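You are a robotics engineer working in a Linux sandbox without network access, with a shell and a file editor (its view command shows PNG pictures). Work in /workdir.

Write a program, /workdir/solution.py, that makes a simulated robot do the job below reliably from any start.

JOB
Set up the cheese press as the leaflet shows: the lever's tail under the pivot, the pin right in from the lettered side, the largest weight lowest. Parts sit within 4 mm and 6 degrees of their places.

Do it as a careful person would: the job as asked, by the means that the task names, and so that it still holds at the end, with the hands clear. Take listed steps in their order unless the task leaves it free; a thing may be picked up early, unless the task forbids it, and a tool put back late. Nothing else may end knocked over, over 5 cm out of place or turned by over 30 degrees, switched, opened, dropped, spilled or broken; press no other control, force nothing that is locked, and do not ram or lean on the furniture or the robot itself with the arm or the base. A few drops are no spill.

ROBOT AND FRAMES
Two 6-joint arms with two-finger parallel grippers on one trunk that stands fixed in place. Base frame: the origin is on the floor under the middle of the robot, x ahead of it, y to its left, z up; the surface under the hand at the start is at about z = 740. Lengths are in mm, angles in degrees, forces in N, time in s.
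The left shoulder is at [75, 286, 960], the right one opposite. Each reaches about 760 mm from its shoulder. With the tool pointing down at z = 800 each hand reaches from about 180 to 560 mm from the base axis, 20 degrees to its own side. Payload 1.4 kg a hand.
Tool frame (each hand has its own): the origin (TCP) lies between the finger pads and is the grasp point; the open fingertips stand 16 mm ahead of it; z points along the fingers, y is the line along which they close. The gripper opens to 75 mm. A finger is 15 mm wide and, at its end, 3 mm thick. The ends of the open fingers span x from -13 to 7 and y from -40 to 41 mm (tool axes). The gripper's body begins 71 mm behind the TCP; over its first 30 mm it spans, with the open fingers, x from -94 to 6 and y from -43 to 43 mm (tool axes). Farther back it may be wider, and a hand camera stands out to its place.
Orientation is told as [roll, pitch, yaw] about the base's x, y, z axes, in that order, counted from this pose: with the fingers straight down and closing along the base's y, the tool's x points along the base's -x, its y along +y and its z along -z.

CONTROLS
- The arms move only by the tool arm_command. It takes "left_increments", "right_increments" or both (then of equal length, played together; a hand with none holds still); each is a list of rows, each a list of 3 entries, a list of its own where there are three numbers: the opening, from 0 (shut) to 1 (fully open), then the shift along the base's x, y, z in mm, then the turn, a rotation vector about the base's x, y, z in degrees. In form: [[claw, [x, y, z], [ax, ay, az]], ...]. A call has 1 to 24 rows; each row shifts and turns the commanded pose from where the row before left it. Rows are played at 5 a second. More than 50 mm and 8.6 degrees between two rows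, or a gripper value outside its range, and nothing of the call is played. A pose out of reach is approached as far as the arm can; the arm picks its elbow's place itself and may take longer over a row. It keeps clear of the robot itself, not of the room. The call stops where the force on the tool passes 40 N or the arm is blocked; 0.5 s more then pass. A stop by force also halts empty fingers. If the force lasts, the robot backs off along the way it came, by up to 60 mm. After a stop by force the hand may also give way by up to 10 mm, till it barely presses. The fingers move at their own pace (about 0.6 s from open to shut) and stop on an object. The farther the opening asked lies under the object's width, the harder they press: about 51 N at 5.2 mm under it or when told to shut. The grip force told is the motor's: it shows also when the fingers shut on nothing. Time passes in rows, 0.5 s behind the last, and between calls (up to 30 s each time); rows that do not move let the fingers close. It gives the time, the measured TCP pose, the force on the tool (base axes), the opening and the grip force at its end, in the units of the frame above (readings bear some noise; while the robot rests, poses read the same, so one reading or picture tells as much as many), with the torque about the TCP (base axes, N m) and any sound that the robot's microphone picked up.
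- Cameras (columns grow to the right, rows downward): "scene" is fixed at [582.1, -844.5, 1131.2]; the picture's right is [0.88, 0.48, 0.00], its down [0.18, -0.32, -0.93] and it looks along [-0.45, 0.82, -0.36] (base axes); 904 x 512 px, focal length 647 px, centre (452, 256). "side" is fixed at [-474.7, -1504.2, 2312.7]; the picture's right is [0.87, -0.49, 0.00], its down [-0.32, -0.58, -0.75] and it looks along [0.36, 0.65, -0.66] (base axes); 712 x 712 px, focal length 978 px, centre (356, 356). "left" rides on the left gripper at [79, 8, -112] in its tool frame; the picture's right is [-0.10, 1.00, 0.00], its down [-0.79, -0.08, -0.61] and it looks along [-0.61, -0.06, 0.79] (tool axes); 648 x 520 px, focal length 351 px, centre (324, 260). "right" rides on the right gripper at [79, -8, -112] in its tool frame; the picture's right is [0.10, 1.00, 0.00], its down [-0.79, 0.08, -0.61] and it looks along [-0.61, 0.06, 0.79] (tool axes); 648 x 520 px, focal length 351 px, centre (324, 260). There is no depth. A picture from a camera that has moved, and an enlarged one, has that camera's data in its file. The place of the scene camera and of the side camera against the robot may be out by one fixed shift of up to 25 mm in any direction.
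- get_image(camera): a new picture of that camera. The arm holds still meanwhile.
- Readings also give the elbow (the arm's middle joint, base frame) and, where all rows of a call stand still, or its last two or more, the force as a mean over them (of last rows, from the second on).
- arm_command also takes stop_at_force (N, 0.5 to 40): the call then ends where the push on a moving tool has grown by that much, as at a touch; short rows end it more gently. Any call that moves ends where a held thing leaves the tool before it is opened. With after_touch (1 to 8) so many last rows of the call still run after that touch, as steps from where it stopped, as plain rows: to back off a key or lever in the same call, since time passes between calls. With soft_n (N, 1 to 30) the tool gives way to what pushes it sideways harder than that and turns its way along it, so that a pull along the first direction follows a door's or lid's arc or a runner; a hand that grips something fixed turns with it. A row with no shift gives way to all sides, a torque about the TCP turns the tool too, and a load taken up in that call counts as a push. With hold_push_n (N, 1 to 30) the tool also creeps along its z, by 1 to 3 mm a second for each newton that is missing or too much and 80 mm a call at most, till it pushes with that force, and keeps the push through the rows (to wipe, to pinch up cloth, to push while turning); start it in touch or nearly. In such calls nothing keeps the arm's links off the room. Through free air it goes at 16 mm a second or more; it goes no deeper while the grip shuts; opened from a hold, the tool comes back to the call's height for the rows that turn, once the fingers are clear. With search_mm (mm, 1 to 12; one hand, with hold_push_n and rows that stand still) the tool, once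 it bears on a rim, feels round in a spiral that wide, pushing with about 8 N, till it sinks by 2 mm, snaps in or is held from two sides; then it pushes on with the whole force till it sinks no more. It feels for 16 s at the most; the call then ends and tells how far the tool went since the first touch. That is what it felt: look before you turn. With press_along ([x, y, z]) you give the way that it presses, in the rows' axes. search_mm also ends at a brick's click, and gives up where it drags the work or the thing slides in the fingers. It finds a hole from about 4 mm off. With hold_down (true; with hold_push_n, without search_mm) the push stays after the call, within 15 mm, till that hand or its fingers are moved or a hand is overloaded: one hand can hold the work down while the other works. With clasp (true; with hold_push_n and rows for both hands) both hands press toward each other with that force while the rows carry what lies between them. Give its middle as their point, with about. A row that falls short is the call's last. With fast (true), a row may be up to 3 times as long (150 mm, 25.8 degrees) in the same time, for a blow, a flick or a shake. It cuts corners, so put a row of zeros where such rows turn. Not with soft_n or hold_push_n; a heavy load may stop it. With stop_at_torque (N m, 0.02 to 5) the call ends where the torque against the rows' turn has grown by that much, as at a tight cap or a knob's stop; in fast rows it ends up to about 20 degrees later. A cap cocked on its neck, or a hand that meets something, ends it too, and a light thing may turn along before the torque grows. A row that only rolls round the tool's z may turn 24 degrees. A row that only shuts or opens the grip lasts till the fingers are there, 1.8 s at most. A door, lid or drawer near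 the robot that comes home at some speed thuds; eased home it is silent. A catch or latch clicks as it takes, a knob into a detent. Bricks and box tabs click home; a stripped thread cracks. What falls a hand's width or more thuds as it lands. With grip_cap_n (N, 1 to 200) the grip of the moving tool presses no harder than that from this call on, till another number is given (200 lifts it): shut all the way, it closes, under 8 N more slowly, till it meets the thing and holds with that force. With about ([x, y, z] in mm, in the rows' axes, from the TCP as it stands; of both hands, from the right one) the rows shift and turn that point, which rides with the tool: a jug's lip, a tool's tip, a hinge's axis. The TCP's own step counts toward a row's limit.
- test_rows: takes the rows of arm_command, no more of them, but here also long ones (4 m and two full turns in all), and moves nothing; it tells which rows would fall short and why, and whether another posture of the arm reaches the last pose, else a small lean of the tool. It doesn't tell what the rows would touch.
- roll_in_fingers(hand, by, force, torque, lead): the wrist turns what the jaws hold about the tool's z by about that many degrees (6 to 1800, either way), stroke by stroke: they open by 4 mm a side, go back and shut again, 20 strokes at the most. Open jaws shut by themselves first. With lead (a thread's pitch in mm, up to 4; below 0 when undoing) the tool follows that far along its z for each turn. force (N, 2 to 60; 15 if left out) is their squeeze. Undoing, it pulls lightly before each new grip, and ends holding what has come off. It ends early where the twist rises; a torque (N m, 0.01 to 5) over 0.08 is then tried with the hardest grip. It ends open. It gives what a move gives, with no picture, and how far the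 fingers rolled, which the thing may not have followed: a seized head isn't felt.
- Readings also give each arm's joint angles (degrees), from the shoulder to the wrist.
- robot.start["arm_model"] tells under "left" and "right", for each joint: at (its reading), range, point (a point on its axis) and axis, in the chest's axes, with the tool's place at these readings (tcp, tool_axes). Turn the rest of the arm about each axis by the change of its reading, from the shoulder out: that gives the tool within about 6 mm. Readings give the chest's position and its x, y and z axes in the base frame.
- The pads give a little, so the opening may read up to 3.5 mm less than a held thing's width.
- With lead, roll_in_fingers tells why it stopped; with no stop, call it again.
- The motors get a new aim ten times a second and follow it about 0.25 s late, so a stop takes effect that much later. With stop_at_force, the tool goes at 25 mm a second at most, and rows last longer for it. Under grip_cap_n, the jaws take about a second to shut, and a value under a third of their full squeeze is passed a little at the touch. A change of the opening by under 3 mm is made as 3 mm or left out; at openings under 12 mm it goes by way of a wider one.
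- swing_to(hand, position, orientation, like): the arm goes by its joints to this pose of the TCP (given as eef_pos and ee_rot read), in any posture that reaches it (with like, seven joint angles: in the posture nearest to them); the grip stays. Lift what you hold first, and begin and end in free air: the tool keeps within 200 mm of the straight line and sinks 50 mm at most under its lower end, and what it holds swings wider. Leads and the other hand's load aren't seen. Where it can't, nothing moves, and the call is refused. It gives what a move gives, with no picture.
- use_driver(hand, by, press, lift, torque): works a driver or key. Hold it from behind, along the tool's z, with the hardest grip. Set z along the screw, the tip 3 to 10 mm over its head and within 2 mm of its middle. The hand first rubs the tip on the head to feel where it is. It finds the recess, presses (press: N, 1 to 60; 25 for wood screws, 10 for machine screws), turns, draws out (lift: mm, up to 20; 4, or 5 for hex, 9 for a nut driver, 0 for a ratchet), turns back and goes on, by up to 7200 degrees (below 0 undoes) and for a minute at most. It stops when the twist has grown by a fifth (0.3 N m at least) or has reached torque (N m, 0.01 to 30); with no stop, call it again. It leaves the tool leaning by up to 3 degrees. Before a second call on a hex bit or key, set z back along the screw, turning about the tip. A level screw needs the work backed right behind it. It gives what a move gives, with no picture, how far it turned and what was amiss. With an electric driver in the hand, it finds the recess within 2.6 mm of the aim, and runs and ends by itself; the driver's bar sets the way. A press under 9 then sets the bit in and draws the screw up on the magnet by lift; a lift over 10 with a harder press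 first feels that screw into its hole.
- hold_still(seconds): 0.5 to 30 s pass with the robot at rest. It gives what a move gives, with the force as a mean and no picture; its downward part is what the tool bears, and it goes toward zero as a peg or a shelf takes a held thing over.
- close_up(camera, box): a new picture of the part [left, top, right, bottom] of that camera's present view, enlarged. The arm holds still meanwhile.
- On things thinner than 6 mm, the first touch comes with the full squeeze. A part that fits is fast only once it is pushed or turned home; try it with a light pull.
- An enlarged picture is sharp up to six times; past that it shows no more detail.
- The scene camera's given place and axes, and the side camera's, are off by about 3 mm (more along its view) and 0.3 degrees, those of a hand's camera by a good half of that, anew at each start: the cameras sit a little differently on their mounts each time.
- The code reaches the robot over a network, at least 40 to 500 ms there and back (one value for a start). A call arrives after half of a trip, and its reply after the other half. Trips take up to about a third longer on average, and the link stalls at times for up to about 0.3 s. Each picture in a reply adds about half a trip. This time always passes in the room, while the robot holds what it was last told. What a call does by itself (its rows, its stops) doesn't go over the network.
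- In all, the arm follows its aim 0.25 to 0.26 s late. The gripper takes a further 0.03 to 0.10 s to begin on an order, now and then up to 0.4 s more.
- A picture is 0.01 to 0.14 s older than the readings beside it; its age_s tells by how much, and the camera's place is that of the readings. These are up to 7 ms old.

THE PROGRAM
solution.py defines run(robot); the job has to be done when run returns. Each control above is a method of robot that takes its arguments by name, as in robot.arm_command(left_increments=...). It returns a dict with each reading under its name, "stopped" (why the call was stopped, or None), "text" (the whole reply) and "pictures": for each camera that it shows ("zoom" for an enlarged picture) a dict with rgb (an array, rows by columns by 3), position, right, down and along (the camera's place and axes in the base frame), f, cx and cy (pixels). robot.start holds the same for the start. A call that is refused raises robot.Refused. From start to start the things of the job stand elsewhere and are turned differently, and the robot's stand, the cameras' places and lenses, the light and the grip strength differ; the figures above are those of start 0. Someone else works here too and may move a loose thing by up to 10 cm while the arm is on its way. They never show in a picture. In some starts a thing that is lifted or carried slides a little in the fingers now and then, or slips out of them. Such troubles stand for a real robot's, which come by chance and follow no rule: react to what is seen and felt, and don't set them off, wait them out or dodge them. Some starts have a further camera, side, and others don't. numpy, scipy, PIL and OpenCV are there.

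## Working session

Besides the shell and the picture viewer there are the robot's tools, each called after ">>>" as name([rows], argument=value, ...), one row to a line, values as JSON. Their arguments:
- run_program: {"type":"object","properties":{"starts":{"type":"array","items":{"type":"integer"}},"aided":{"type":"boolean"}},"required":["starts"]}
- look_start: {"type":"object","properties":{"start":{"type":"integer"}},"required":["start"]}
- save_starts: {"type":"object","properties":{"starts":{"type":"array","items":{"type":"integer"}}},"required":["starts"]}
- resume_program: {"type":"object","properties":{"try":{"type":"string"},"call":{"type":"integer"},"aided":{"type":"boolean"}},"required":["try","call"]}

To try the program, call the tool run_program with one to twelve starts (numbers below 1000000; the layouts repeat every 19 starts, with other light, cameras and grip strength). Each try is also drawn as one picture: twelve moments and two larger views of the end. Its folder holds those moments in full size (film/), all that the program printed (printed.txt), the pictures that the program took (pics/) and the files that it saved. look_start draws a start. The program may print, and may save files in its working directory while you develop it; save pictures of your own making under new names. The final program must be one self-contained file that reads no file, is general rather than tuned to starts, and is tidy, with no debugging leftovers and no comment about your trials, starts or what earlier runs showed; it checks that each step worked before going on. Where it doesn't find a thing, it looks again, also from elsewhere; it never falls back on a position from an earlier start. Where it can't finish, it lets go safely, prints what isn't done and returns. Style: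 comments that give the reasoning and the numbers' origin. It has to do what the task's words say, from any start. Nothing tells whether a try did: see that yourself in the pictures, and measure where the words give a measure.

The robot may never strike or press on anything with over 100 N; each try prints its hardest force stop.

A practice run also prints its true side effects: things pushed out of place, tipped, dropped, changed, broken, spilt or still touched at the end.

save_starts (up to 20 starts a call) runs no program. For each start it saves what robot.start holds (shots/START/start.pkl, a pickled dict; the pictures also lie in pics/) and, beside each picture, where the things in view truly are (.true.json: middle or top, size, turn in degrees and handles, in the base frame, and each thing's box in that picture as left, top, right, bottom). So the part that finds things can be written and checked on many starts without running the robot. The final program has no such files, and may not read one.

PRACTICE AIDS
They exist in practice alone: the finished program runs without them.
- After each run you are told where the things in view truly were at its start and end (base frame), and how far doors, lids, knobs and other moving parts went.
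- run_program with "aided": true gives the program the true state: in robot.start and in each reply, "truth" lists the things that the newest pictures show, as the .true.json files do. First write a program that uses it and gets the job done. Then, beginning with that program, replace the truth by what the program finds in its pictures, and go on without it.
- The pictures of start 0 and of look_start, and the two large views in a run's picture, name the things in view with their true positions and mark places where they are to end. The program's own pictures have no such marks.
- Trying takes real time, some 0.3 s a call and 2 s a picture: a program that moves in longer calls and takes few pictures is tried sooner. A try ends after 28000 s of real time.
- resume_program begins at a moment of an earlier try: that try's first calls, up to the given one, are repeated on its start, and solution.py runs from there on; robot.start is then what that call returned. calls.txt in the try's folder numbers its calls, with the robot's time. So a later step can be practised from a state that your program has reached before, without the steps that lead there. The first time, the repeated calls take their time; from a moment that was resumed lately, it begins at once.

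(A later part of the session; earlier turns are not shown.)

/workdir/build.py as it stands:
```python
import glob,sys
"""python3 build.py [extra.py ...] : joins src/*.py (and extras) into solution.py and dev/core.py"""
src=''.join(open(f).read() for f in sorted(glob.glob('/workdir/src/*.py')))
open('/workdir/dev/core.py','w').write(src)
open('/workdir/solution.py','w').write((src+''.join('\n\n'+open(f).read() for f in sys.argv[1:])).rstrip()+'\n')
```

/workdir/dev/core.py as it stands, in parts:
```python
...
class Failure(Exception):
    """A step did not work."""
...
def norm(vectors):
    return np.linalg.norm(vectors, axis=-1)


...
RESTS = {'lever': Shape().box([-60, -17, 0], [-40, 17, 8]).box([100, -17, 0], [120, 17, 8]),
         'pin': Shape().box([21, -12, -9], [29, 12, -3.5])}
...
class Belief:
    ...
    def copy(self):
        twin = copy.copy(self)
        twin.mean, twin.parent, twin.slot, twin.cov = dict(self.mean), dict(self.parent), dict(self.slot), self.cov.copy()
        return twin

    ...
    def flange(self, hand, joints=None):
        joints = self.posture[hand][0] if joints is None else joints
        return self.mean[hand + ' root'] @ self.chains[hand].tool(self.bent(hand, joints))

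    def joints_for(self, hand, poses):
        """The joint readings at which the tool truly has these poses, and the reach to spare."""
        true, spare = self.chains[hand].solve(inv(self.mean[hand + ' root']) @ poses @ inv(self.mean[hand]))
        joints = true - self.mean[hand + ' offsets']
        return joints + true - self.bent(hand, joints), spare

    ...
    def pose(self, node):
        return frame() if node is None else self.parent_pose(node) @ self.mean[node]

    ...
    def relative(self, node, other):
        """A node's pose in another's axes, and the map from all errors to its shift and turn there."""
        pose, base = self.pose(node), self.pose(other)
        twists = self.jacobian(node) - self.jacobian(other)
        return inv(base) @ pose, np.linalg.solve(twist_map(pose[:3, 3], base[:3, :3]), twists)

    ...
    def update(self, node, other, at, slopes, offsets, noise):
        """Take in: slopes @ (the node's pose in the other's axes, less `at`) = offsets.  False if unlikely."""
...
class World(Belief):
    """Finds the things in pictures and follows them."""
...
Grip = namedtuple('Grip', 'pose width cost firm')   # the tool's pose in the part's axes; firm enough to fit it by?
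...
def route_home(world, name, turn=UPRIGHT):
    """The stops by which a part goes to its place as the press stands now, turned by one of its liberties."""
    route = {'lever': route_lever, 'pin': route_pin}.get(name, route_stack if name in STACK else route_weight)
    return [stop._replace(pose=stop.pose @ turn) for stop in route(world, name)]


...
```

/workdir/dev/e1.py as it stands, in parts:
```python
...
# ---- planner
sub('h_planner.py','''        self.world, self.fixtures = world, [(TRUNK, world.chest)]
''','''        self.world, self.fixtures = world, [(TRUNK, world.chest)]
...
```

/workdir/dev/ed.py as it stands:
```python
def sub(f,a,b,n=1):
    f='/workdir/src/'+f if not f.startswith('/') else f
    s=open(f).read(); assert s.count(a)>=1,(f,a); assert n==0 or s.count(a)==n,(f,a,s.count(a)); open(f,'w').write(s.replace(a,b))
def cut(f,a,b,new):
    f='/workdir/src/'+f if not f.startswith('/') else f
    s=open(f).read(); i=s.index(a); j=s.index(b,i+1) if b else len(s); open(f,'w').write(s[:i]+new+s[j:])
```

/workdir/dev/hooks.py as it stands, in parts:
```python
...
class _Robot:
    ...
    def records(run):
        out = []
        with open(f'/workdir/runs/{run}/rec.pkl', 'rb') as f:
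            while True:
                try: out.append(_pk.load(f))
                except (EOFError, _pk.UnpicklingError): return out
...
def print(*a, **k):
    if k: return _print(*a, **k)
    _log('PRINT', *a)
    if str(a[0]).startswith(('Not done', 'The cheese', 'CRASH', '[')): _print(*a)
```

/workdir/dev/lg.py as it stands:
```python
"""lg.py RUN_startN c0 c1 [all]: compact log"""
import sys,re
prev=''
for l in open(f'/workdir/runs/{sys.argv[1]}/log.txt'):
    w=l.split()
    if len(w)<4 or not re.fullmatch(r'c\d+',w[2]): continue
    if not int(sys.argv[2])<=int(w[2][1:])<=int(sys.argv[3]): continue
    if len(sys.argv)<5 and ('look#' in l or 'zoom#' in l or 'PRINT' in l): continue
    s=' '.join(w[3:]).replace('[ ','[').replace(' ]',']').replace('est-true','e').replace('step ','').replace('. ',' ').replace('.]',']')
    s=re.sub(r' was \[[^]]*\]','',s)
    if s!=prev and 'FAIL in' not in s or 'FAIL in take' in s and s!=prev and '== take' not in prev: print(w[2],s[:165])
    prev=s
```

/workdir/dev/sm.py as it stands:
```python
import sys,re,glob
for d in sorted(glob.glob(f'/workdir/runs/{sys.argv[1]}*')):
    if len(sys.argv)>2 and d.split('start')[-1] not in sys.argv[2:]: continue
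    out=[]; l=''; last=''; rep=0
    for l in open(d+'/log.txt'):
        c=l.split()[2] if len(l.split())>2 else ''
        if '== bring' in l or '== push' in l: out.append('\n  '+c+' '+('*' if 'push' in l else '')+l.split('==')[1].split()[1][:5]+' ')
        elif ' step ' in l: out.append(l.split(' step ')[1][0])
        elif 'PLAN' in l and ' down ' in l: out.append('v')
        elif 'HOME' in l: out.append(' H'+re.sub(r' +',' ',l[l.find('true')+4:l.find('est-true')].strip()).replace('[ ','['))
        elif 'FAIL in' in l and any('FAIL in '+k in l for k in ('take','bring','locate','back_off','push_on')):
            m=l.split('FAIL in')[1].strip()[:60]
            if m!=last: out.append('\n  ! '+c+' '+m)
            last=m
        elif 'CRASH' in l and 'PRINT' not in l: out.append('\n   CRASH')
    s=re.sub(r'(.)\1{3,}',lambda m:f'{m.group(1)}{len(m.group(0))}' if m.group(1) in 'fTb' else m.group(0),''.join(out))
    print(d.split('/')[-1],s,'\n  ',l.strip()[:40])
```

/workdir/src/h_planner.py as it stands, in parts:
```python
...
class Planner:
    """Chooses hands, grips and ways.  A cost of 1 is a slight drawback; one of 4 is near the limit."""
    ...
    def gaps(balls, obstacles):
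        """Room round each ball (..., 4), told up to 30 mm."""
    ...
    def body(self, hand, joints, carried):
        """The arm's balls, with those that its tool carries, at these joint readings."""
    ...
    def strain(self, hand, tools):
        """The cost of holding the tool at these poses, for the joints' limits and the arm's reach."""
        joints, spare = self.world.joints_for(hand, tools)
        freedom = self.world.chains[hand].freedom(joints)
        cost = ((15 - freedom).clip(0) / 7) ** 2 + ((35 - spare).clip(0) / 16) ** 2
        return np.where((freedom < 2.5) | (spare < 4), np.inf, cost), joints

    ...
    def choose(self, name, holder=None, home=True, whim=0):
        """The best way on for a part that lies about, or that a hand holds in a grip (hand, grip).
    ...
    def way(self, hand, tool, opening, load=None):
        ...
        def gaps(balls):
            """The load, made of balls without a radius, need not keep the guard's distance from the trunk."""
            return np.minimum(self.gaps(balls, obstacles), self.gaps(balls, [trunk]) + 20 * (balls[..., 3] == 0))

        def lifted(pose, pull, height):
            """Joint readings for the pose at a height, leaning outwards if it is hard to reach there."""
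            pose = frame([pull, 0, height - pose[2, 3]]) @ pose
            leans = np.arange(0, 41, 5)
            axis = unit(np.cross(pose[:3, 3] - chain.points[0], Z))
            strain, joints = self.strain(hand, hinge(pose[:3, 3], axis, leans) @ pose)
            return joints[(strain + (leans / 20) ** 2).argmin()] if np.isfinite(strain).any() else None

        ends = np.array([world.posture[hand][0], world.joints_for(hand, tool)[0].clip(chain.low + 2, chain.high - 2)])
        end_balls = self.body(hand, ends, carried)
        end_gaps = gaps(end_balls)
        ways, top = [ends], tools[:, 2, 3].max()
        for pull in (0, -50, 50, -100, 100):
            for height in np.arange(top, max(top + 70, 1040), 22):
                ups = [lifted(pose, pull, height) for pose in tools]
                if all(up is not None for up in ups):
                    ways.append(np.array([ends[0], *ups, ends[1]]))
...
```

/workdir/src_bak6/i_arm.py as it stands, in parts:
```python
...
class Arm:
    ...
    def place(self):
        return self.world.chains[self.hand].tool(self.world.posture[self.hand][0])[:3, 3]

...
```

```bash
cd /workdir/dev; cat > e3.py <<'E'
from ed import *
cut('h_planner.py','        ends = np.array([world.posture[hand][0]', None, '''        def lack(way):
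            """How much room is missing at the tightest place.  Near either end a ball needs no more than it has there."""
            joints = np.vstack([np.linspace(a, b, 2 + int(abs(b - a).max() / 2)) for a, b in zip(way, way[1:])])
            balls = self.body(hand, joints, carried)
            wanted = (end_gaps[:, None] - 2 + 0.3 * (norm(balls[..., :3] - end_balls[:, None, :, :3]) - 40).clip(0)).min(0)
            return (np.minimum(wanted, self.WIDE) - gaps(balls)).max()

        def ways():
            """Straight there, then over ever greater heights, then with the best corners so far moved at random."""
            yield ends
            top = tools[:, 2, 3].max()
            for pull in (0, -50, 50):
                for height in np.arange(top, max(top + 70, 1040), 22):
                    ups = [lifted(pose, pull, height) for pose in tools]
                    if all(up is not None for up in ups):
                        yield np.array([ends[0], *ups, ends[1]])
            for tries in range(300):
                if least < 2 + tries / 30:
                    return
                way = best.copy() if len(best) > 2 else np.linspace(*ends, 4)
                way[1 + tries % 2] += self.random.normal(size=6) * self.random.choice([2, 4, 8])
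                if np.isfinite(self.strain(hand, world.flange(hand, way[1:-1].clip(chain.low, chain.high)))[0]).all():
                    yield way

        ends = np.array([world.posture[hand][0], world.joints_for(hand, tool)[0].clip(chain.low + 2, chain.high - 2)])
        end_balls = self.body(hand, ends, carried)
        end_gaps, best, least = gaps(end_balls), None, np.inf
        for way in ways():
            missing = lack(way)
            if missing < least - 0.5:
                best, least = way, missing
            if least < 1:
                break
        if least > 0.75 * self.WIDE:
            raise Failure(f'the {hand} arm has no clear way')
        return best


''')
E
PYTHONPATH=. python3 e3.py; cd ..; python3 build.py dev/hooks.py; cd dev;  export OMP_NUM_THREADS=1
cat > t62.py <<'E'
from dv import *
np.set_printoptions(suppress=True,precision=0,linewidth=200)
R=records('021_start0'); S=[r for r in R if r[0]=='state']; st=[r for r in S if r[2]['parent'].get('pan')=='right'][0]
w=World(R[0][1]); vars(w).update(copy.deepcopy(st[2])); p=Planner(w); p.fixtures+=[(s,w.pose(n)) for n,s in RESTS.items()]
g=Grip(w.relative('right','pan')[0],3.2,0,True); pl=p.choose('pan',('right',g)); tool=route_home(w,'pan',pl.pose)[0].pose@g.pose
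def tr(f,e,a):
    if f.f_code.co_name=='way':
        def loc(f,e,a):
            if e=='return': print('least %.1f'%f.f_locals['least'])
            return loc
        return loc
sys.settrace(tr)
for k in range(4):
  t=time.time()
  try: W=p.way('right',tool,3.2,"pan"); print(W[1:-1], w.flange('right',W)[:,:3,3].ravel(),time.time()-t)
  except Failure as e: print(e)
E
python3 t62.py
```

```text
least 0.5
[[63. 44. 51. 47. 91.  1.]
 [26.  9. 84. 66. 96. 12.]] [ 272.  198.  812.  321.  197.  968.  378. -152. 1027.  341.  -52.  814.] 3.786395311355591
least 2.1
[[ 62.  43.  48.  46.  91.   2.]
 [ 30.  32.  61.  53. 122.  10.]] [ 272.  198.  812.  336.  199.  991.  530. -127. 1021.  341.  -52.  814.] 4.5573835372924805
least 2.4
[[63. 44. 51. 47. 91.  1.]
 [32. 21. 79. 58. 95. 14.]] [272. 198. 812. 321. 197. 968. 413. -90. 982. 341. -52. 814.] 4.758702039718628
least 0.9
[[ 67.  30.  45.  57.  94.   1.]
 [ 35.  17.  87.  55. 101.  15.]] [ 272.  198.  812.  278.  173. 1107.  395.  -93.  969.  341.  -52.  814.] 3.5684385299682617
```

```bash
cd /workdir
cp -r src src_bak8; nohup sh -c 'for i in $(seq 1 200); do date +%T; free -m | sed -n 2p; ps -eo pid,rss,pcpu,comm --sort=-rss | head -8; sleep 60; done' > /tmp/mon.txt 2>&1 &
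sleep 1
```

```text
(no output)
```

>>> run_program(starts=[0,2,3,5,8,10,11,12], aided=true)

```text
start 0: the program ran to its end; ended at 1014 s after 515 calls; force stops 0; side effects: none; picture: runs/022_start0/film.png
truly, at the start (base frame, mm): cheese press base middle [330.0, -42.0, 832.0], turned -87.0 degrees; whey pan middle [222.0, 231.0, 759.0], turned -88.0 degrees; draining plate middle [376.0, 237.0, 760.0], turned -88.0 degrees; cheese mold middle [212.0, -296.0, 784.0], turned -31.0 degrees; curd follower middle [335.0, -305.0, 768.0], turned -90.0 degrees; forked plunger middle [420.0, -305.0, 788.0], turned -90.0 degrees; press lever middle [292.0, 349.0, 787.0], turned 2.0 degrees; plunger pin middle [207.0, -417.0, 759.0], turned -90.0 degrees; large iron weight middle [285.0, -417.0, 757.0], turned -90.0 degrees; medium iron weight middle [355.0, -417.0, 757.0], turned -90.0 degrees; small iron weight middle [459.0, -382.0, 756.0], turned 131.0 degrees; cheese press parts board middle [305.0, -355.0, 752.0], turned -90.0 degrees; cheese press parts board middle [295.0, 264.0, 749.0], turned -88.0 degrees; cheese press leaflet middle [581.0, -13.0, 873.0], turned -90.0 degrees; blue t-shirt middle [485.0, -616.0, 768.0], its own corners (two of the hem, then the upper outer ends) [[422.0, -598.0, 742.0], [451.0, -685.0, 742.0], [481.0, -712.0, 741.0], [441.0, -534.0, 741.0]], the middle of its top edge [585.0, -637.0, 742.0], 20% lying open
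truly, at the end (base frame, mm): cheese press base middle [330.0, -42.0, 832.0], turned -87.0 degrees; whey pan middle [327.0, 8.0, 771.0], turned -126.0 degrees; draining plate middle [328.0, 8.0, 776.0], turned -87.0 degrees; cheese mold middle [328.0, 9.0, 805.0], turned 23.0 degrees; curd follower middle [328.0, 8.0, 834.0], turned 140.0 degrees; forked plunger middle [328.0, 8.0, 866.0], turned 93.0 degrees; press lever middle [329.0, -42.0, 914.0], turned -87.0 degrees; plunger pin middle [207.0, -417.0, 759.0], turned -90.0 degrees; large iron weight middle [285.0, -417.0, 757.0], turned -90.0 degrees; medium iron weight middle [355.0, -417.0, 757.0], turned -90.0 degrees; small iron weight middle [459.0, -382.0, 756.0], turned 132.0 degrees; cheese press parts board middle [305.0, -355.0, 752.0], turned -90.0 degrees; cheese press parts board middle [295.0, 264.0, 749.0], turned -88.0 degrees; blue t-shirt middle [485.0, -616.0, 768.0], its own corners (two of the hem, then the upper outer ends) [[422.0, -598.0, 742.0], [451.0, -685.0, 742.0], [481.0, -712.0, 741.0], [441.0, -534.0, 741.0]], the middle of its top edge [585.0, -637.0, 742.0], 20% lying open
Not done: pin, large weight, medium weight, small weight

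start 2: the program ran to its end; ended at 933 s after 550 calls; force stops 0; side effects: none; picture: runs/022_start2/film.png
truly, at the start (base frame, mm): cheese press base middle [506.0, -51.0, 832.0], turned -88.0 degrees; whey pan middle [419.0, 237.0, 759.0], turned -92.0 degrees; draining plate middle [574.0, 232.0, 760.0], turned -92.0 degrees; cheese mold middle [391.0, -301.0, 784.0], turned 35.0 degrees; curd follower middle [551.0, -282.0, 768.0], turned 108.0 degrees; forked plunger middle [650.0, -343.0, 788.0], turned -26.0 degrees; press lever middle [497.0, 350.0, 787.0], turned -2.0 degrees; plunger pin middle [407.0, -417.0, 759.0], turned -90.0 degrees; large iron weight middle [485.0, -417.0, 757.0], turned -90.0 degrees; medium iron weight middle [555.0, -417.0, 757.0], turned -90.0 degrees; small iron weight middle [644.0, -435.0, 757.0], turned 148.0 degrees; cheese press parts board middle [495.0, 265.0, 749.0], turned -92.0 degrees; cheese press parts board middle [505.0, -355.0, 752.0], turned -90.0 degrees
truly, at the end (base frame, mm): cheese press base middle [506.0, -51.0, 832.0], turned -88.0 degrees; whey pan middle [504.0, -1.0, 771.0], turned 127.0 degrees; draining plate middle [504.0, -1.0, 776.0], turned -57.0 degrees; cheese mold middle [504.0, 0.0, 805.0], turned 71.0 degrees; curd follower middle [504.0, 1.0, 834.0], turned 108.0 degrees; forked plunger middle [504.0, 0.0, 865.0], turned 92.0 degrees; press lever middle [505.0, -51.0, 913.0], turned -88.0 degrees; plunger pin middle [498.0, -1.0, 889.0], turned -88.0 degrees; large iron weight middle [509.0, -171.0, 907.0], turned -153.0 degrees; medium iron weight middle [508.0, -171.0, 921.0], turned -164.0 degrees; small iron weight middle [644.0, -435.0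, 757.0], turned 148.0 degrees; cheese press parts board middle [505.0, -355.0, 752.0], turned -90.0 degrees; cheese press parts board middle [495.0, 265.0, 749.0], turned -92.0 degrees
Not done: small weight

start 3: the program ran to its end; ended at 1288 s after 786 calls; force stops 0; side effects: none; picture: runs/022_start3/film.png
truly, at the start (base frame, mm): cheese press base middle [491.0, -71.0, 832.0], turned -5.0 degrees; whey pan middle [386.0, 211.0, 759.0], turned -57.0 degrees; draining plate middle [551.0, 215.0, 760.0], turned -90.0 degrees; cheese mold middle [403.0, -307.0, 784.0], turned -177.0 degrees; curd follower middle [535.0, -305.0, 768.0], turned -90.0 degrees; forked plunger middle [620.0, -305.0, 788.0], turned -90.0 degrees; press lever middle [471.0, 331.0, 787.0], turned 0.0 degrees; plunger pin middle [407.0, -417.0, 759.0], turned -90.0 degrees; large iron weight middle [485.0, -417.0, 757.0], turned -90.0 degrees; medium iron weight middle [555.0, -417.0, 757.0], turned -90.0 degrees; small iron weight middle [632.0, -361.0, 757.0], turned 32.0 degrees; cheese press parts board middle [471.0, 246.0, 749.0], turned -90.0 degrees; cheese press parts board middle [505.0, -355.0, 752.0], turned -90.0 degrees
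truly, at the end (base frame, mm): cheese press base middle [488.0, -72.0, 832.0], turned -6.0 degrees; whey pan middle [439.0, -67.0, 771.0], turned -123.0 degrees; draining plate middle [440.0, -67.0, 776.0], turned -143.0 degrees; cheese mold middle [440.0, -66.0, 805.0], turned -122.0 degrees; curd follower middle [440.0, -66.0, 834.0], turned -141.0 degrees; forked plunger middle [440.0, -66.0, 865.0], turned -6.0 degrees; press lever middle [488.0, -71.0, 913.0], turned -6.0 degrees; plunger pin middle [439.0, -72.0, 889.0], turned -9.0 degrees; large iron weight middle [608.0, -83.0, 907.0], turned -54.0 degrees; medium iron weight middle [609.0, -82.0, 921.0], turned 9.0 degrees; small iron weight middle [610.0, -83.0, 935.0], turned 94.0 degrees; cheese press parts board middle [505.0, -355.0, 752.0], turned -90.0 degrees; cheese press parts board middle [471.0, 246.0, 749.0], turned -90.0 degrees
The cheese press is set up.

start 5: the program ran to its end; ended at 1165 s after 643 calls; force stops 0; side effects: none; picture: runs/022_start5/film.png
truly, at the start (base frame, mm): cheese press base middle [446.0, 40.0, 832.0], turned -1.0 degrees; whey pan middle [371.0, 383.0, 759.0], turned -93.0 degrees; draining plate middle [504.0, 275.0, 757.0], turned 174.0 degrees; cheese mold middle [325.0, -166.0, 784.0], turned -12.0 degrees; curd follower middle [485.0, -155.0, 768.0], turned -90.0 degrees; forked plunger middle [570.0, -155.0, 788.0], turned -90.0 degrees; press lever middle [451.0, 494.0, 787.0], turned -3.0 degrees; plunger pin middle [357.0, -267.0, 759.0], turned -90.0 degrees; large iron weight middle [435.0, -267.0, 757.0], turned -90.0 degrees; medium iron weight middle [505.0, -267.0, 757.0], turned -90.0 degrees; small iron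 weight middle [584.0, -277.0, 757.0], turned -49.0 degrees; cheese press parts board middle [455.0, -205.0, 752.0], turned -90.0 degrees; cheese press parts board middle [448.0, 409.0, 749.0], turned -93.0 degrees; blue t-shirt middle [635.0, -466.0, 768.0], its own corners (two of the hem, then the upper outer ends) [[572.0, -448.0, 742.0], [601.0, -535.0, 742.0], [631.0, -562.0, 741.0], [591.0, -383.0, 741.0]], the middle of its top edge [735.0, -487.0, 742.0], 20% lying open
truly, at the end (base frame, mm): cheese press base middle [446.0, 40.0, 832.0], turned -1.0 degrees; whey pan middle [397.0, 40.0, 771.0], turned -96.0 degrees; draining plate middle [396.0, 40.0, 776.0], turned 126.0 degrees; cheese mold middle [397.0, 40.0, 805.0], turned 53.0 degrees; curd follower middle [396.0, 40.0, 834.0], turned 135.0 degrees; forked plunger middle [397.0, 40.0, 865.0], turned -1.0 degrees; press lever middle [446.0, 38.0, 913.0], turned -1.0 degrees; plunger pin middle [397.0, 33.0, 889.0], turned -3.0 degrees; large iron weight middle [567.0, 37.0, 907.0], turned -151.0 degrees; medium iron weight middle [568.0, 37.0, 921.0], turned -92.0 degrees; small iron weight middle [567.0, 37.0, 935.0], turned -94.0 degrees; cheese press parts board middle [448.0, 409.0, 749.0], turned -93.0 degrees; cheese press parts board middle [455.0, -205.0, 752.0], turned -90.0 degrees; blue t-shirt middle [635.0, -466.0, 768.0], its own corners (two of the hem, then the upper outer ends) [[572.0, -448.0, 742.0], [601.0, -535.0, 742.0], [631.0, -562.0, 741.0], [591.0, -383.0, 741.0]], the middle of its top edge [735.0, -487.0, 742.0], 20% lying open
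The cheese press is set up.

start 8: the program ran to its end; ended at 901 s after 498 calls; force stops 0; side effects: none; picture: runs/022_start8/film.png
truly, at the start (base frame, mm): cheese press base middle [384.0, -50.0, 832.0], turned -90.0 degrees; whey pan middle [267.0, 232.0, 759.0], turned -85.0 degrees; draining plate middle [422.0, 245.0, 760.0], turned -85.0 degrees; cheese mold middle [238.0, -304.0, 784.0], turned -137.0 degrees; curd follower middle [385.0, -305.0, 768.0], turned -90.0 degrees; forked plunger middle [482.0, -355.0, 788.0], turned -55.0 degrees; press lever middle [332.0, 353.0, 787.0], turned 5.0 degrees; plunger pin middle [257.0, -417.0, 759.0], turned -90.0 degrees; large iron weight middle [335.0, -417.0, 757.0], turned -90.0 degrees; medium iron weight middle [405.0, -417.0, 757.0], turned -90.0 degrees; small iron weight middle [478.0, -432.0, 757.0], turned 165.0 degrees; cheese press parts board middle [355.0, -355.0, 752.0], turned -90.0 degrees; cheese press parts board middle [340.0, 268.0, 749.0], turned -85.0 degrees; blue t-shirt middle [535.0, -616.0, 768.0], its own corners (two of the hem, then the upper outer ends) [[472.0, -598.0, 742.0], [501.0, -685.0, 742.0], [531.0, -712.0, 741.0], [491.0, -534.0, 741.0]], the middle of its top edge [635.0, -637.0, 742.0], 20% lying open; cheese press leaflet middle [629.0, -38.0, 873.0], turned -93.0 degrees
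truly, at the end (base frame, mm): cheese press base middle [384.0, -50.0, 832.0], turned -90.0 degrees; whey pan middle [383.0, 0.0, 771.0], turned 106.0 degrees; draining plate middle [382.0, 0.0, 776.0], turned -59.0 degrees; cheese mold middle [382.0, 0.0, 805.0], turned -131.0 degrees; curd follower middle [383.0, 0.0, 833.0], turned -165.0 degrees; forked plunger middle [383.0, 0.0, 865.0], turned 90.0 degrees; press lever middle [384.0, -50.0, 913.0], turned -90.0 degrees; plunger pin middle [378.0, -1.0, 889.0], turned -91.0 degrees; large iron weight middle [384.0, -171.0, 907.0], turned -151.0 degrees; medium iron weight middle [384.0, -171.0, 921.0], turned -152.0 degrees; small iron weight middle [383.0, -171.0, 935.0], turned 64.0 degrees; cheese press parts board middle [355.0, -355.0, 752.0], turned -90.0 degrees; cheese press parts board middle [340.0, 268.0, 749.0], turned -85.0 degrees; blue t-shirt middle [535.0, -616.0, 768.0], its own corners (two of the hem, then the upper outer ends) [[472.0, -598.0, 742.0], [501.0, -685.0, 742.0], [531.0, -712.0, 741.0], [491.0, -534.0, 741.0]], the middle of its top edge [635.0, -637.0, 742.0], 20% lying open
The cheese press is set up.

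start 10: the program ran to its end; ended at 894 s after 572 calls; force stops 0; side effects: none; picture: runs/022_start10/film.png
truly, at the start (base frame, mm): cheese press base middle [437.0, 97.0, 832.0], turned 5.0 degrees; whey pan middle [362.0, 285.0, 759.0], turned -90.0 degrees; draining plate middle [518.0, 327.0, 760.0], turned -85.0 degrees; cheese mold middle [333.0, -193.0, 784.0], turned -60.0 degrees; curd follower middle [485.0, -205.0, 768.0], turned -90.0 degrees; forked plunger middle [570.0, -205.0, 788.0], turned -90.0 degrees; press lever middle [428.0, 435.0, 787.0], turned 5.0 degrees; plunger pin middle [357.0, -317.0, 759.0], turned -90.0 degrees; large iron weight middle [435.0, -317.0, 757.0], turned -90.0 degrees; medium iron weight middle [505.0, -317.0, 757.0], turned -90.0 degrees; small iron weight middle [595.0, -269.0, 757.0], turned 168.0 degrees; cheese press parts board middle [436.0, 351.0, 749.0], turned -85.0 degrees; cheese press parts board middle [455.0, -255.0, 752.0], turned -90.0 degrees; blue t-shirt middle [635.0, -516.0, 768.0], its own corners (two of the hem, then the upper outer ends) [[572.0, -498.0, 742.0], [601.0, -585.0, 742.0], [631.0, -612.0, 741.0], [591.0, -434.0, 741.0]], the middle of its top edge [735.0, -537.0, 742.0], 20% lying open
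truly, at the end (base frame, mm): cheese press base middle [437.0, 97.0, 832.0], turned 5.0 degrees; whey pan middle [387.0, 92.0, 771.0], turned -86.0 degrees; draining plate middle [387.0, 93.0, 776.0], turned 28.0 degrees; cheese mold middle [387.0, 93.0, 805.0], turned -17.0 degrees; curd follower middle [386.0, 92.0, 834.0], turned -9.0 degrees; forked plunger middle [386.0, 92.0, 865.0], turned 5.0 degrees; press lever middle [437.0, 97.0, 913.0], turned 5.0 degrees; plunger pin middle [388.0, 87.0, 889.0], turned 4.0 degrees; large iron weight middle [557.0, 106.0, 907.0], turned -116.0 degrees; medium iron weight middle [557.0, 107.0, 921.0], turned -103.0 degrees; small iron weight middle [595.0, -269.0, 757.0], turned 168.0 degrees; cheese press parts board middle [436.0, 351.0, 749.0], turned -85.0 degrees; cheese press parts board middle [455.0, -255.0, 752.0], turned -90.0 degrees
Not done: small weight

start 11: the program ran to its end; ended at 1076 s after 550 calls; force stops 0; side effects: none; picture: runs/022_start11/film.png
truly, at the start (base frame, mm): cheese press base middle [385.0, -99.0, 832.0], turned -178.0 degrees; whey pan middle [300.0, 162.0, 759.0], turned -18.0 degrees; draining plate middle [457.0, 193.0, 760.0], turned -91.0 degrees; cheese mold middle [296.0, -289.0, 784.0], turned 139.0 degrees; curd follower middle [435.0, -305.0, 768.0], turned -90.0 degrees; forked plunger middle [545.0, -354.0, 788.0], turned 57.0 degrees; press lever middle [377.0, 309.0, 787.0], turned -1.0 degrees; plunger pin middle [307.0, -417.0, 759.0], turned -90.0 degrees; large iron weight middle [385.0, -417.0, 757.0], turned -90.0 degrees; medium iron weight middle [455.0, -417.0, 757.0], turned -90.0 degrees; small iron weight middle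 [548.0, -417.0, 757.0], turned -93.0 degrees; cheese press parts board middle [377.0, 224.0, 749.0], turned -91.0 degrees; cheese press parts board middle [405.0, -355.0, 752.0], turned -90.0 degrees; blue t-shirt middle [585.0, -616.0, 768.0], its own corners (two of the hem, then the upper outer ends) [[522.0, -598.0, 742.0], [551.0, -685.0, 742.0], [581.0, -712.0, 741.0], [541.0, -534.0, 741.0]], the middle of its top edge [685.0, -637.0, 742.0], 20% lying open
truly, at the end (base frame, mm): cheese press base middle [385.0, -99.0, 832.0], turned -178.0 degrees; whey pan middle [434.0, -96.0, 771.0], turned -89.0 degrees; draining plate middle [434.0, -97.0, 776.0], turned -149.0 degrees; cheese mold middle [435.0, -96.0, 805.0], turned -148.0 degrees; curd follower middle [435.0, -97.0, 833.0], turned 107.0 degrees; forked plunger middle [434.0, -97.0, 865.0], turned 3.0 degrees; press lever middle [385.0, -99.0, 913.0], turned -178.0 degrees; plunger pin middle [434.0, -91.0, 889.0], turned -178.0 degrees; large iron weight middle [263.0, -104.0, 907.0], turned 2.0 degrees; medium iron weight middle [264.0, -104.0, 921.0], turned -118.0 degrees; small iron weight middle [264.0, -105.0, 935.0], turned -46.0 degrees; cheese press parts board middle [405.0, -355.0, 752.0], turned -90.0 degrees; cheese press parts board middle [377.0, 223.0, 749.0], turned -91.0 degrees; blue t-shirt middle [585.0, -616.0, 768.0], its own corners (two of the hem, then the upper outer ends) [[522.0, -598.0, 742.0], [551.0, -685.0, 742.0], [581.0, -712.0, 741.0], [541.0, -534.0, 741.0]], the middle of its top edge [685.0, -637.0, 742.0], 20% lying open
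The cheese press is set up.

start 12: the program ran to its end; ended at 1596 s after 823 calls; force stops 0; side effects: press pin on the floor; picture: runs/022_start12/film.png
truly, at the start (base frame, mm): cheese press base middle [528.0, 50.0, 832.0], turned -87.0 degrees; whey pan middle [416.0, 322.0, 759.0], turned -89.0 degrees; draining plate middle [571.0, 325.0, 760.0], turned -89.0 degrees; cheese mold middle [389.0, -215.0, 784.0], turned 19.0 degrees; curd follower middle [535.0, -205.0, 768.0], turned -90.0 degrees; forked plunger middle [628.0, -234.0, 788.0], turned -104.0 degrees; press lever middle [488.0, 438.0, 787.0], turned 1.0 degrees; plunger pin middle [407.0, -317.0, 759.0], turned -90.0 degrees; large iron weight middle [485.0, -317.0, 757.0], turned -90.0 degrees; medium iron weight middle [555.0, -317.0, 757.0], turned -90.0 degrees; small iron weight middle [615.0, -317.0, 757.0], turned -90.0 degrees; cheese press parts board middle [491.0, 353.0, 749.0], turned -89.0 degrees; cheese press parts board middle [505.0, -255.0, 752.0], turned -90.0 degrees
truly, at the end (base frame, mm): cheese press base middle [529.0, 50.0, 832.0], turned -87.0 degrees; whey pan middle [528.0, 100.0, 771.0], turned -58.0 degrees; draining plate middle [528.0, 99.0, 776.0], turned -117.0 degrees; cheese mold middle [528.0, 98.0, 805.0], turned 91.0 degrees; curd follower middle [529.0, 98.0, 834.0], turned -68.0 degrees; forked plunger middle [530.0, 99.0, 866.0], turned -73.0 degrees; press lever middle [576.0, 18.0, 857.0], turned -84.0 degrees; plunger pin middle [458.0, -260.0, 9.0], turned -153.0 degrees; large iron weight middle [485.0, -317.0, 757.0], turned -90.0 degrees; medium iron weight middle [555.0, -317.0, 757.0], turned -90.0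 degrees; small iron weight middle [615.0, -317.0, 757.0], turned -90.0 degrees; cheese press parts board middle [491.0, 353.0, 749.0], turned -89.0 degrees; cheese press parts board middle [505.0, -255.0, 752.0], turned -90.0 degrees
Not done: plunger, lever, pin, large weight, medium weight, small weight
```

```bash
cd /workdir; python3 dev/sm.py 022; head -30 /tmp/mon.txt
```

```text
022_start0 
  c37 pan fffTT H[-0.1 -0.4 22. ]
  c70 plate fffTT H[-0. 0.6 26. ]
  c103 mold f4TTT H[-1.1 -0.3 31. ]
  c136 follo fffT4 H[-0.1 -0.4 76. ]
  c169 plung fffT4 H[-0. 0.6 88. ]
  c216 lever vfT
  c238 lever f4TTbbffT4fffT5f4TT H[0.9 -1. 137. ]v
  ! c350 take the pin is not where it wasvvvvvvvvv 
   2285 1014.1 c515 END
022_start10 
  c33 pan f7TTT H[-0.2 -0.6 22. ]
  c72 plate fffTT H[0.8 0.3 26. ]
  c109 mold f7T5 H[1.9 1.2 31. ]
  c151 follo f4T5 H[0.8 0.3 76. ]
  c189 plung f5T5 H[0.9 1.3 88. ]
  c242 lever fffTTbbf4T5f5T4fffT
  c350 *lever bbffTTT H[1. 0. 137.]
  c389 pin fffT5 H[-0.1 -17.7 150. ]
  c434 large f4T6 H[170.4 -0.5 161. ]
  c490 mediu f4T5 H[170.4 -0.5 174. ]
  ! c530 take no hand can reach the small weight and bring it on
  ! c533 back_off the small weight is not where it was left
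  ! c541 take no hand can reach the small weight and bring it on
  ! c550 back_off the small weight is not where it was left
  ! c558 take no hand can reach the small weight and bring it on 
   2321 893.4 c572 END
022_start11 
  c35 pan f4TT H[-0. -0.3 22. ]
  c70 plate f6TTT H[0.9 -2.3 26. ]
  c106 mold fffTTT H[0.9 -1.3 31. ]
  c140 follo f4T4 H[-0.1 -1.3 76. ]
  c177 plung f4T5 H[-0.1 -1.3 88. ]v
  c225 lever vfT
  c256 lever f8TTTffT4f4T H[1. 0.1 137. ]v
  c345 pin vfT
  c373 pin f4T5 H[0.8 -18.3 150. ]
  c424 large fffT6 H[172.1 0.7 161. ]
  c474 mediu fffT5 H[171.1 0.8 174. ]
  c519 small fffTTT H[171.1 1.8 188. ] 
   2383 1075.9 c550 END
022_start12 
  c34 pan f4TT H[-0.1 -1.4 22. ]
  c69 plate f7T4 H[0.9 -0.4 26. ]
  c117 mold f4TTT H[-0.1 -0.4 31. ]
  c149 follo f8T4 H[-1.1 -0.3 76. ]
  c194 plung f5T6 H[0. 1.6 88. ]v
  c253 lever vfT
  c285 lever f6TTffT5f6T5f5T
  c407 *lever bbf5T4
  c454 *lever bf5TTT H[5.1 -0.1 137. ]
  c503 pin f20T8
  ! c602 back_off the pin is not where it was left
  ! c626 locate the pin is nowhere to be seen 
   3325 1595.3 c823 END
022_start2 
  c35 pan fffTTT H[-0. 0.7 22. ]
  c70 plate f7TT H[-0. -0.3 26. ]
  c111 mold f4T4 H[-0. 0.7 31. ]
  c146 follo f4T4 H[0. 1.7 76. ]
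  c183 plung f4T5 H[1. 0.7 88. ]v
  c232 lever vfT
  c262 lever f4T4f4T4fffT H[-0. -0.1 137. ]
  c352 *plung TTT H[-0. -0.3 88. ]
  c379 pin fffT5 H[-0.4 -17.2 150. ]
  c426 large fffT7 H[170.1 0.8 161. ]
  c476 mediu fffT6 H[170. -2.2 174. ]
  ! c514 take no hand can reach the small weight and bring it on
  ! c517 back_off the small weight is not where it was left
  ! c524 take no hand can reach the small weight and bring it on 
   2143 932.8 c550 END
022_start3 
  c35 pan f4TT H[1.8 -0.2 22. ]
  c65 plate f4TT H[0.9 -1.3 26. ]
  c98 mold f5T4 H[2.8 -0.1 31. ]
  ! c131 take the follower is not where it was
  c146 follo fffT4 H[0.8 0.7 76. ]
  c181 plung f7T5 H[0.6 2.7 88. ]v
  c238 lever vfT
  c264 lever fffTTTffT4bbbf5T4ffT H[1.9 1.1 137. ]
  c370 pin f8T5 H[2.1 -15.2 150. ]
  c428 *lever bbf5T
  c468 *lever bbf5TTT
  c512 *lever bbf5T
  c552 *lever bfTTT H[1.8 2.1 137. ]
  c584 large fffT9 H[171.3 1.6 161. ]
  c644 mediu fffT6 H[171.6 -1.4 174. ]
  c691 *lever bbbf5TT H[0.8 1.1 137. ]
  c741 small f4T6 H[172.5 1.8 188. ] 
   3378 1287.5 c786 END
022_start5 
  c36 pan f4TT H[1. -0.9 22. ]
  c68 plate f6TT H[0. -0.9 26. ]
  c104 mold f7T5 H[1. 0.1 31. ]
  c149 follo f4T4 H[0. -0.9 76. ]
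  c187 plung f6T4 H[-0. 0.1 88. ]
  c238 lever fffTTbbbf5TTTffT4ffT H[3. -2. 137.]
  c340 pin f8T7 H[2.1 -15.8 150. ]
  c406 *lever bbfTTT
  c440 *lever bbfTTT H[1. -2. 137.]
  c479 large f5T7 H[171. 0.1 161. ]
  ! c538 back_off the right arm stopped short (stopped in row 13 (rig
  c552 mediu f4T7 H[172. 0.1 174. ]
  c611 small fffTTT H[171. -0.9 188. ] 
   3012 1164.4 c643 END
022_start8 
  c34 pan f5TT H[1. -1. 22.]
  c72 plate fffTTT H[-0. -1. 26.]
  c106 mold fffT8 H[2. -2. 31.]
  c147 follo fffT4 H[-0. -1. 76.]
  c179 plung fffT4 H[-0. -1. 88.]
  c222 lever f4TTTfffT4ffT H[1. 0. 137.]v
  c299 pin vfT
  c325 pin fffT5 H[-0. -18. 150.]
  c372 large fffT6 H[171. -0. 161.]
  c419 mediu fffT5 H[171. -1. 174.]
  c464 small fffT4 H[171. -1. 188.] 
   2263 900.3 c498 END
09:38:15
Mem:            3984         339        3158          13         721        3645
  PID   RSS %CPU COMMAND
  430 17684  0.4 python3.13
    1 14256  0.3 process_api
 9001  4284  0.0 sh
 9007  3956  0.0 ps
  435  3584  0.0 bash
 9002  3352  0.0 sleep
 8996  3320  0.0 bash
09:39:15
Mem:            3984         838        2629          13         751        3146
  PID   RSS %CPU COMMAND
 9032 175080 6.3 python3.13
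 9036 166872 5.8 python3.13
 9053 163052 4.9 python3.13
 9049 162820 4.9 python3.13
    1 18320  0.3 process_api
  430 17684  0.4 python3.13
 9050 15712  0.4 python3.13
09:40:15
Mem:            3984        2033        1430          13         756        1951
  PID   RSS %CPU COMMAND
 9036 270168 18.7 python3.13
 9095 265812 6.9 python3.13
 9032 260756 21.1 python3.13
 9087 259680 8.2 python3.13
 9049 254160 19.1 python3.13
 9053 252740 17.8 python3.13
 9081 240492 7.7 python3.13
```

```bash
cd /workdir; python3 dev/lg.py 022_start10 520 572 all | cut -c1-200 | head -50; echo; python3 dev/lg.py 022_start2 505 550 all | head -30; grep -n 'find small' runs/022_start{2,10}/log.txt
```

```text
c521 look#288 r large:0.59 lever:0.79 leafl:0.51 mediu:0.53 leftB:0.86
c522 zoom#289 r large:0.71 mediu:0.64 lever:0.85 leafl:0.11!
c522 T miss [0 -0.3 0.4 0.1 -0.2 -0.8] ex -1.7 lead [-1.5 2.2 9.4] true [170.2 -2.5 182] e [0.7 2.3 -2.4] F [5.3, 4.4, 0.2]
c524 look#290 r lever:0.79 large:0.64 leafl:0.51 mediu:0.57
c525 zoom#291 r large:0.68 mediu:0.67 lever:0.83 leafl:0.09!
c525 T miss [1.9 1.2 -3.8 0.1 -1.3 -0.6] ex 1.4 lead [-2.4 0.1 5.6] true [170.4 -0.5 179] e [1.3 2.5 -2.6] F [-6.9, -7.0, -3.7]
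c527 grip 60.0 -> 60.1
c527 LEFT medium weight true [170.4 -0.5 174] e [1.6 2.1 1.7]
c529 look#292 r leafl:0.47! mediu:0.55 large:0.67 leftB:0.90 lever:0.44!
c530 zoom#293 s lever:0.83 leftB:0.83 mediu:0.72 large:0.73 mold:0.79 leafl:0.95
c530 glanced true [170.4 -0.5 174] e [0.3 1.5 1]
c530 HOME medium weight true [170.4 -0.5 174] e [0.3 1.5 1] turn [-1.4 0.2 -149.5]
c530 fault pin 0.93 [-2 0.9 -0.7] [-0 -0.4 0.8]
c530 == take small weight
c530 FAIL in take no hand can reach the small weight and bring it on
c530 PRINT small weight: no hand can reach the small weight and bring it on
c532 look#294 r leafl:0.47! lever:0.00!
c532 wide small weight 6.0 False
c533 zoom#295 s holde:0.04! leafl:0.96
c533 glanced true [175.5 -378.4 10] e [202.7 207.4 -5.7]
c533 wide small weight 6.0 False
c533 PRINT small weight: the small weight is not where it was left
c534 == locate small weight
c535 look#296 r leafl:0.45! lever:0.00!
c535 find small weight False [595 -269 750]
c538 look#297 r rightB:0.88 base:0.65 leafl:0.81 holde:0.73
c538 find small weight False [595 -269 750]
c541 look#298 r rightB:0.86 leafl:0.23! base:0.00!
c541 find small weight True (array([779.7, -194.6, 751.2]), 'tilt 41') [595 -269 750]
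c541 fault pin 0.93 [-2 0.9 -0.7] [-0.1 -0.3 0.8]
c541 == take small weight
c541 FAIL in take no hand can reach the small weight and bring it on
c541 PRINT small weight: no hand can reach the small weight and bring it on
c543 look#299 r rightB:0.86 leafl:0.24! base:0.00! small:0.69
c544 zoom#300 s small:0.02! holde:0.04! leafl:0.92
c544 glanced true [175.5 -378.4 10] e [189.2 60.8 5.9]
c544 wide small weight 0.0 False
c544 fault pin 0.93 [-2 0.9 -0.7] [-0.1 -0.3 0.8]
c544 == take small weight
c544 FAIL in take no hand can reach the small weight and bring it on
c544 PRINT small weight: no hand can reach the small weight and bring it on
c546 look#301 r rightB:0.85 leafl:0.21! small:0.68 base:0.00!
c547 zoom#302 s small:0.02! holde:0.05! leafl:0.92
c547 glanced true [175.5 -378.4 10] e [189 61.4 6]
c547 wide small weight 0.0 False
c547 fault pin 0.93 [-2 0.9 -0.7] [-0.1 -0.3 0.8]
c547 == take small weight
c547 FAIL in take no hand can reach the small weight and bring it on
c547 PRINT small weight: no hand can reach the small weight and bring it on
c549 look#303 r rightB:0.86 leafl:0.21! base:0.00! small:0.00!

c506 look#268 r rightB:0.81 base:0.90 lever:0.75 large:0.67 mediu:0.65 pan:0.86 holde:0.79 plate:0.70 mold:0.78 leafl:0.89 follo:0.75
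c507 zoom#269 r mediu:0.61 large:0.72 holde:0.83 base:0.91 lever:0.66 rightB:0.87 leafl:0.90
c507 T miss [0.4 -0.4 -0.6 0.2 -0.4 0.1] ex -1.8 lead [-2.3 2.6 0.3] true [171 -2.2 182] e [0.2 2.5 0.6] F [1.1, 0.4, -0.9]
c509 look#270 r rightB:0.81 lever:0.77 base:0.91 mediu:0.58 large:0.65 pan:0.87 plate:0.63 holde:0.81 mold:0.78 leafl:0.89 follo:0.75
c510 zoom#271 r large:0.64 mediu:0.60 holde:0.83 lever:0.76 base:0.92 rightB:0.86 leafl:0.93
c510 T miss [-0.1 -0.1 -1.2 0.1 -0.4 0.1] ex -1.2 lead [-2.1 2.6 -0.9] true [170 -2.2 175] e [0.7 2 1] F [-5.4, -2.5, -2.6]
c511 grip 60.0 -> 60.0
c511 LEFT medium weight true [170 -2.2 174] e [0.9 2.3 1.7]
c513 look#272 r leafl:0.90 rightB:0.80 mediu:0.74 lever:0.81 large:0.74 holde:0.80 plate:0.66 pan:0.84 mold:0.86 plung:0.60 base:0.85 follo:0.00!
c514 zoom#273 s base:0.68 leafl:0.69 mold:0.83 lever:0.80 mediu:0.73 leftB:0.80 plung:0.66 large:0.62 follo:0.67 pin:0.46!
c514 glanced true [170 -2.2 174] e [0.8 1.4 1.2]
c514 HOME medium weight true [170 -2.2 174] e [0.8 1.4 1.2] turn [-1 0.5 -105]
c514 == take small weight
c514 FAIL in take no hand can reach the small weight and bring it on
c514 PRINT small weight: no hand can reach the small weight and bring it on
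c516 look#274 r leafl:0.92 rightB:0.81 mediu:0.74 large:0.66 lever:0.73 holde:0.81 plung:0.82
c516 wide small weight 6.0 False
c517 zoom#275 s holde:0.88 leafl:0.81! rightB:0.91 base:0.72 small:0.26!
c517 glanced true [438.6 124.5 10] e [-275.1 47.4 -14.9]
c517 wide small weight 6.0 False
c517 PRINT small weight: the small weight is not where it was left
c518 == locate small weight
c519 look#276 r leafl:0.91 rightB:0.80 mediu:0.71 large:0.61 lever:0.73 holde:0.79 plung:0.80 mold:0.00!
c519 find small weight False [644 -435 750]
c521 look#277 r rightB:0.90 base:0.67 pan:0.71 leafl:0.76 plung:0.70 mold:0.69 plate:0.69 follo:0.57 lever:0.79 holde:0.80 pin:0.54
c521 find small weight False [644 -435 750]
c524 look#278 r rightB:0.84 base:0.74 holde:0.83 leafl:0.48!
c524 find small weight True (array([825.9, -196.5, 752.4]), 'tilt 39') [644 -435 750]
c524 == take small weight
c524 FAIL in take no hand can reach the small weight and bring it on
runs/022_start2/log.txt:11: 263  49.5 c24 find small weight True (array([ 669.5, -153.7,  745.3]), 'tilt 38') [ 644. -435.  750.]
runs/022_start2/log.txt:511:2015 863.7 c519 find small weight False  [ 644. -435.  750.]
runs/022_start2/log.txt:513:2022 868.7 c521 find small weight False  [ 644. -435.  750.]
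runs/022_start2/log.txt:515:2029 876.1 c524 find small weight True (array([ 825.9, -196.5,  752.4]), 'tilt 39') [ 644. -435.  750.]
runs/022_start10/log.txt:11: 311  48.4 c24 find small weight True (array([779.2, -47.5, 743.2]), 'tilt 39') [ 595. -269.  750.]
runs/022_start10/log.txt:532:2168 800.0 c535 find small weight False  [ 595. -269.  750.]
runs/022_start10/log.txt:534:2177 807.1 c538 find small weight False  [ 595. -269.  750.]
runs/022_start10/log.txt:536:2185 814.7 c541 find small weight True (array([ 779.7, -194.6,  751.2]), 'tilt 41') [ 595. -269.  750.]
runs/022_start10/log.txt:569:2235 840.1 c552 find small weight False  [ 595. -269.  750.]
runs/022_start10/log.txt:571:2244 847.1 c555 find small weight False  [ 595. -269.  750.]
runs/022_start10/log.txt:573:2252 855.0 c558 find small weight True (array([ 779.2, -195.5,  751.6]), 'tilt 42') [ 595. -269.  750.]
```

```bash
cd /workdir; python3 dev/lg.py 022_start0 335 420 all | cut -c1-200 | head -70; grep -n 'find pin' runs/022_start0/log.txt
```

```text
c335 look#174 l plung:0.67 rightB:0.85 lever:0.76 leafl:0.51! base:0.92 holde:0.75 pin:0.44! small:0.62 large:0.73
c336 zoom#175 s base:0.68 pan:0.80 leftB:0.69 lever:0.78 plung:0.72 leafl:0.81! mold:0.80 plate:0.76 follo:0.65
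c336 glanced true [0.9 -1 137] e [0.1 0.9 1.7]
c336 HOME lever true [0.9 -1 137] e [0.1 0.9 1.7] turn [-0.2 0.5 -0.2]
c336 == take pin
c336 PLAN pin right cost 11.1 down [264.8 -325.8 759] pad [-11 0 1.5] lean -15
c340 look#176 r base:0.69 large:0.83 rightB:0.97
c340 wide pin 6.0 False
c341 zoom#177 r large:0.85
c341 wide pin 1.0 False
c342 zoom#178 s rightB:0.57 large:0.79 pin:0.82 mediu:0.72
c342 glanced true [417.4 -154.4 19] e [2.4 1 1.1]
c344 look#179 r base:0.60
c344 wide pin 6.0 False
c345 zoom#180 r
c345 wide pin 1.0 False
c346 zoom#181 s rightB:0.48! large:0.79 pin:0.82 mediu:0.72
c346 glanced true [417.4 -154.4 19] e [2.5 1 1]
c348 look#182 r
c348 wide pin 6.0 False
c349 zoom#183 r
c349 wide pin 1.0 False
c350 zoom#184 s rightB:0.46! large:0.75 mediu:0.71 pin:0.40!
c350 glanced true [417.4 -154.4 19] e [2.5 1 1]
c350 wide pin 1.0 False
c350 FAIL in take the pin is not where it was
c350 PRINT pin: the pin is not where it was
c351 == locate pin
c352 look#185 r base:0.67 large:0.81 rightB:0.96
c352 find pin False [195 -417 759]
c355 look#186 r rightB:0.86 large:0.80 pin:0.78 mediu:0.72 leafl:0.54! holde:0.79 small:0.73 base:0.80
c355 find pin True (array([190.7, -415.2, 758.3]), 'tilt 0') [195 -417 759]
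c355 == take pin
c355 PLAN pin right cost 11.3 down [264.9 -325.7 759] pad [-11 0 1.5] lean -15
c358 look#187 r base:0.70 large:0.85 rightB:0.97
c358 wide pin 6.0 False
c359 zoom#188 r large:0.88
c359 wide pin 1.0 False
c360 zoom#189 s rightB:0.56 large:0.80 pin:0.83 mediu:0.71
c360 glanced true [417.4 -154.4 19] e [1.9 0.6 0.6]
c362 look#190 r base:0.57
c362 wide pin 6.0 False
c363 zoom#191 r
c363 wide pin 1.0 False
c364 zoom#192 s rightB:0.47! large:0.78 pin:0.81 mediu:0.72
c364 glanced true [417.4 -154.4 19] e [2 0.6 0.6]
c366 look#193 r
c366 wide pin 6.0 False
c367 zoom#194 r
c367 wide pin 1.0 False
c368 zoom#195 s rightB:0.45! large:0.75 mediu:0.71 pin:0.39!
c368 glanced true [417.4 -154.4 19] e [2 0.6 0.6]
c368 wide pin 1.0 False
c368 FAIL in take the pin is not where it was
c368 PRINT pin: the pin is not where it was
c369 == locate pin
c370 look#196 r base:0.72 large:0.82 rightB:0.96
c370 find pin False [195 -417 759]
c373 look#197 r rightB:0.87 large:0.82 pin:0.81 mediu:0.78 leafl:0.56! holde:0.80 small:0.72 base:0.79
c373 find pin True (array([190.7, -415.1, 758.5]), 'tilt 1') [195 -417 759]
c373 == take pin
c373 PLAN pin right cost 11.7 down [264.9 -325.7 759] pad [-15 0 1.5] lean -15
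c376 look#198 r base:0.68 large:0.84 rightB:0.00!
c376 wide pin 6.0 False
c377 zoom#199 r large:0.88
c377 wide pin 1.0 False
c378 zoom#200 s rightB:0.56 large:0.80 pin:0.83 mediu:0.71
c378 glanced true [417.4 -154.4 19] e [1.7 0.4 0.4]
c380 look#201 r base:0.57
c380 wide pin 6.0 False
12: 407  52.4 c25 find pin True (array([ 193. , -417.3,  759. ]), 'tilt 0') [ 195. -417.  759.]
341:1735 663.7 c352 find pin False  [ 195. -417.  759.]
343:1744 670.4 c355 find pin True (array([ 190.7, -415.2,  758.3]), 'tilt 0') [ 195. -417.  759.]
369:1793 701.5 c370 find pin False  [ 195. -417.  759.]
371:1801 708.2 c373 find pin True (array([ 190.7, -415.1,  758.5]), 'tilt 1') [ 195. -417.  759.]
397:1852 739.8 c388 find pin False  [ 195. -417.  759.]
399:1859 746.6 c391 find pin True (array([ 191. , -415.2,  759.1]), 'tilt 1') [ 195. -417.  759.]
425:1916 778.1 c406 find pin False  [ 195. -417.  759.]
427:1925 784.9 c409 find pin True (array([ 190.8, -415.1,  758.5]), 'tilt 1') [ 195. -417.  759.]
453:1973 816.0 c424 find pin False  [ 195. -417.  759.]
455:1981 822.9 c427 find pin True (array([ 190.9, -415.1,  758.4]), 'tilt 0') [ 195. -417.  759.]
481:2032 854.3 c442 find pin False  [ 195. -417.  759.]
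483:2040 861.1 c445 find pin True (array([ 191.2, -415.3,  758.9]), 'tilt 0') [ 195. -417.  759.]
509:2102 893.5 c460 find pin False  [ 195. -417.  759.]
511:2109 900.2 c463 find pin True (array([ 191.3, -415.3,  759. ]), 'tilt 0') [ 195. -417.  759.]
537:2160 931.8 c478 find pin False  [ 195. -417.  759.]
539:2168 938.6 c481 find pin True (array([ 191.2, -415.5,  759.3]), 'tilt 1') [ 195. -417.  759.]
565:2220 971.0 c496 find pin False  [ 195. -417.  759.]
567:2227 977.8 c499 find pin True (array([ 191.3, -415.3,  758.9]), 'tilt 1') [ 195. -417.  759.]
```

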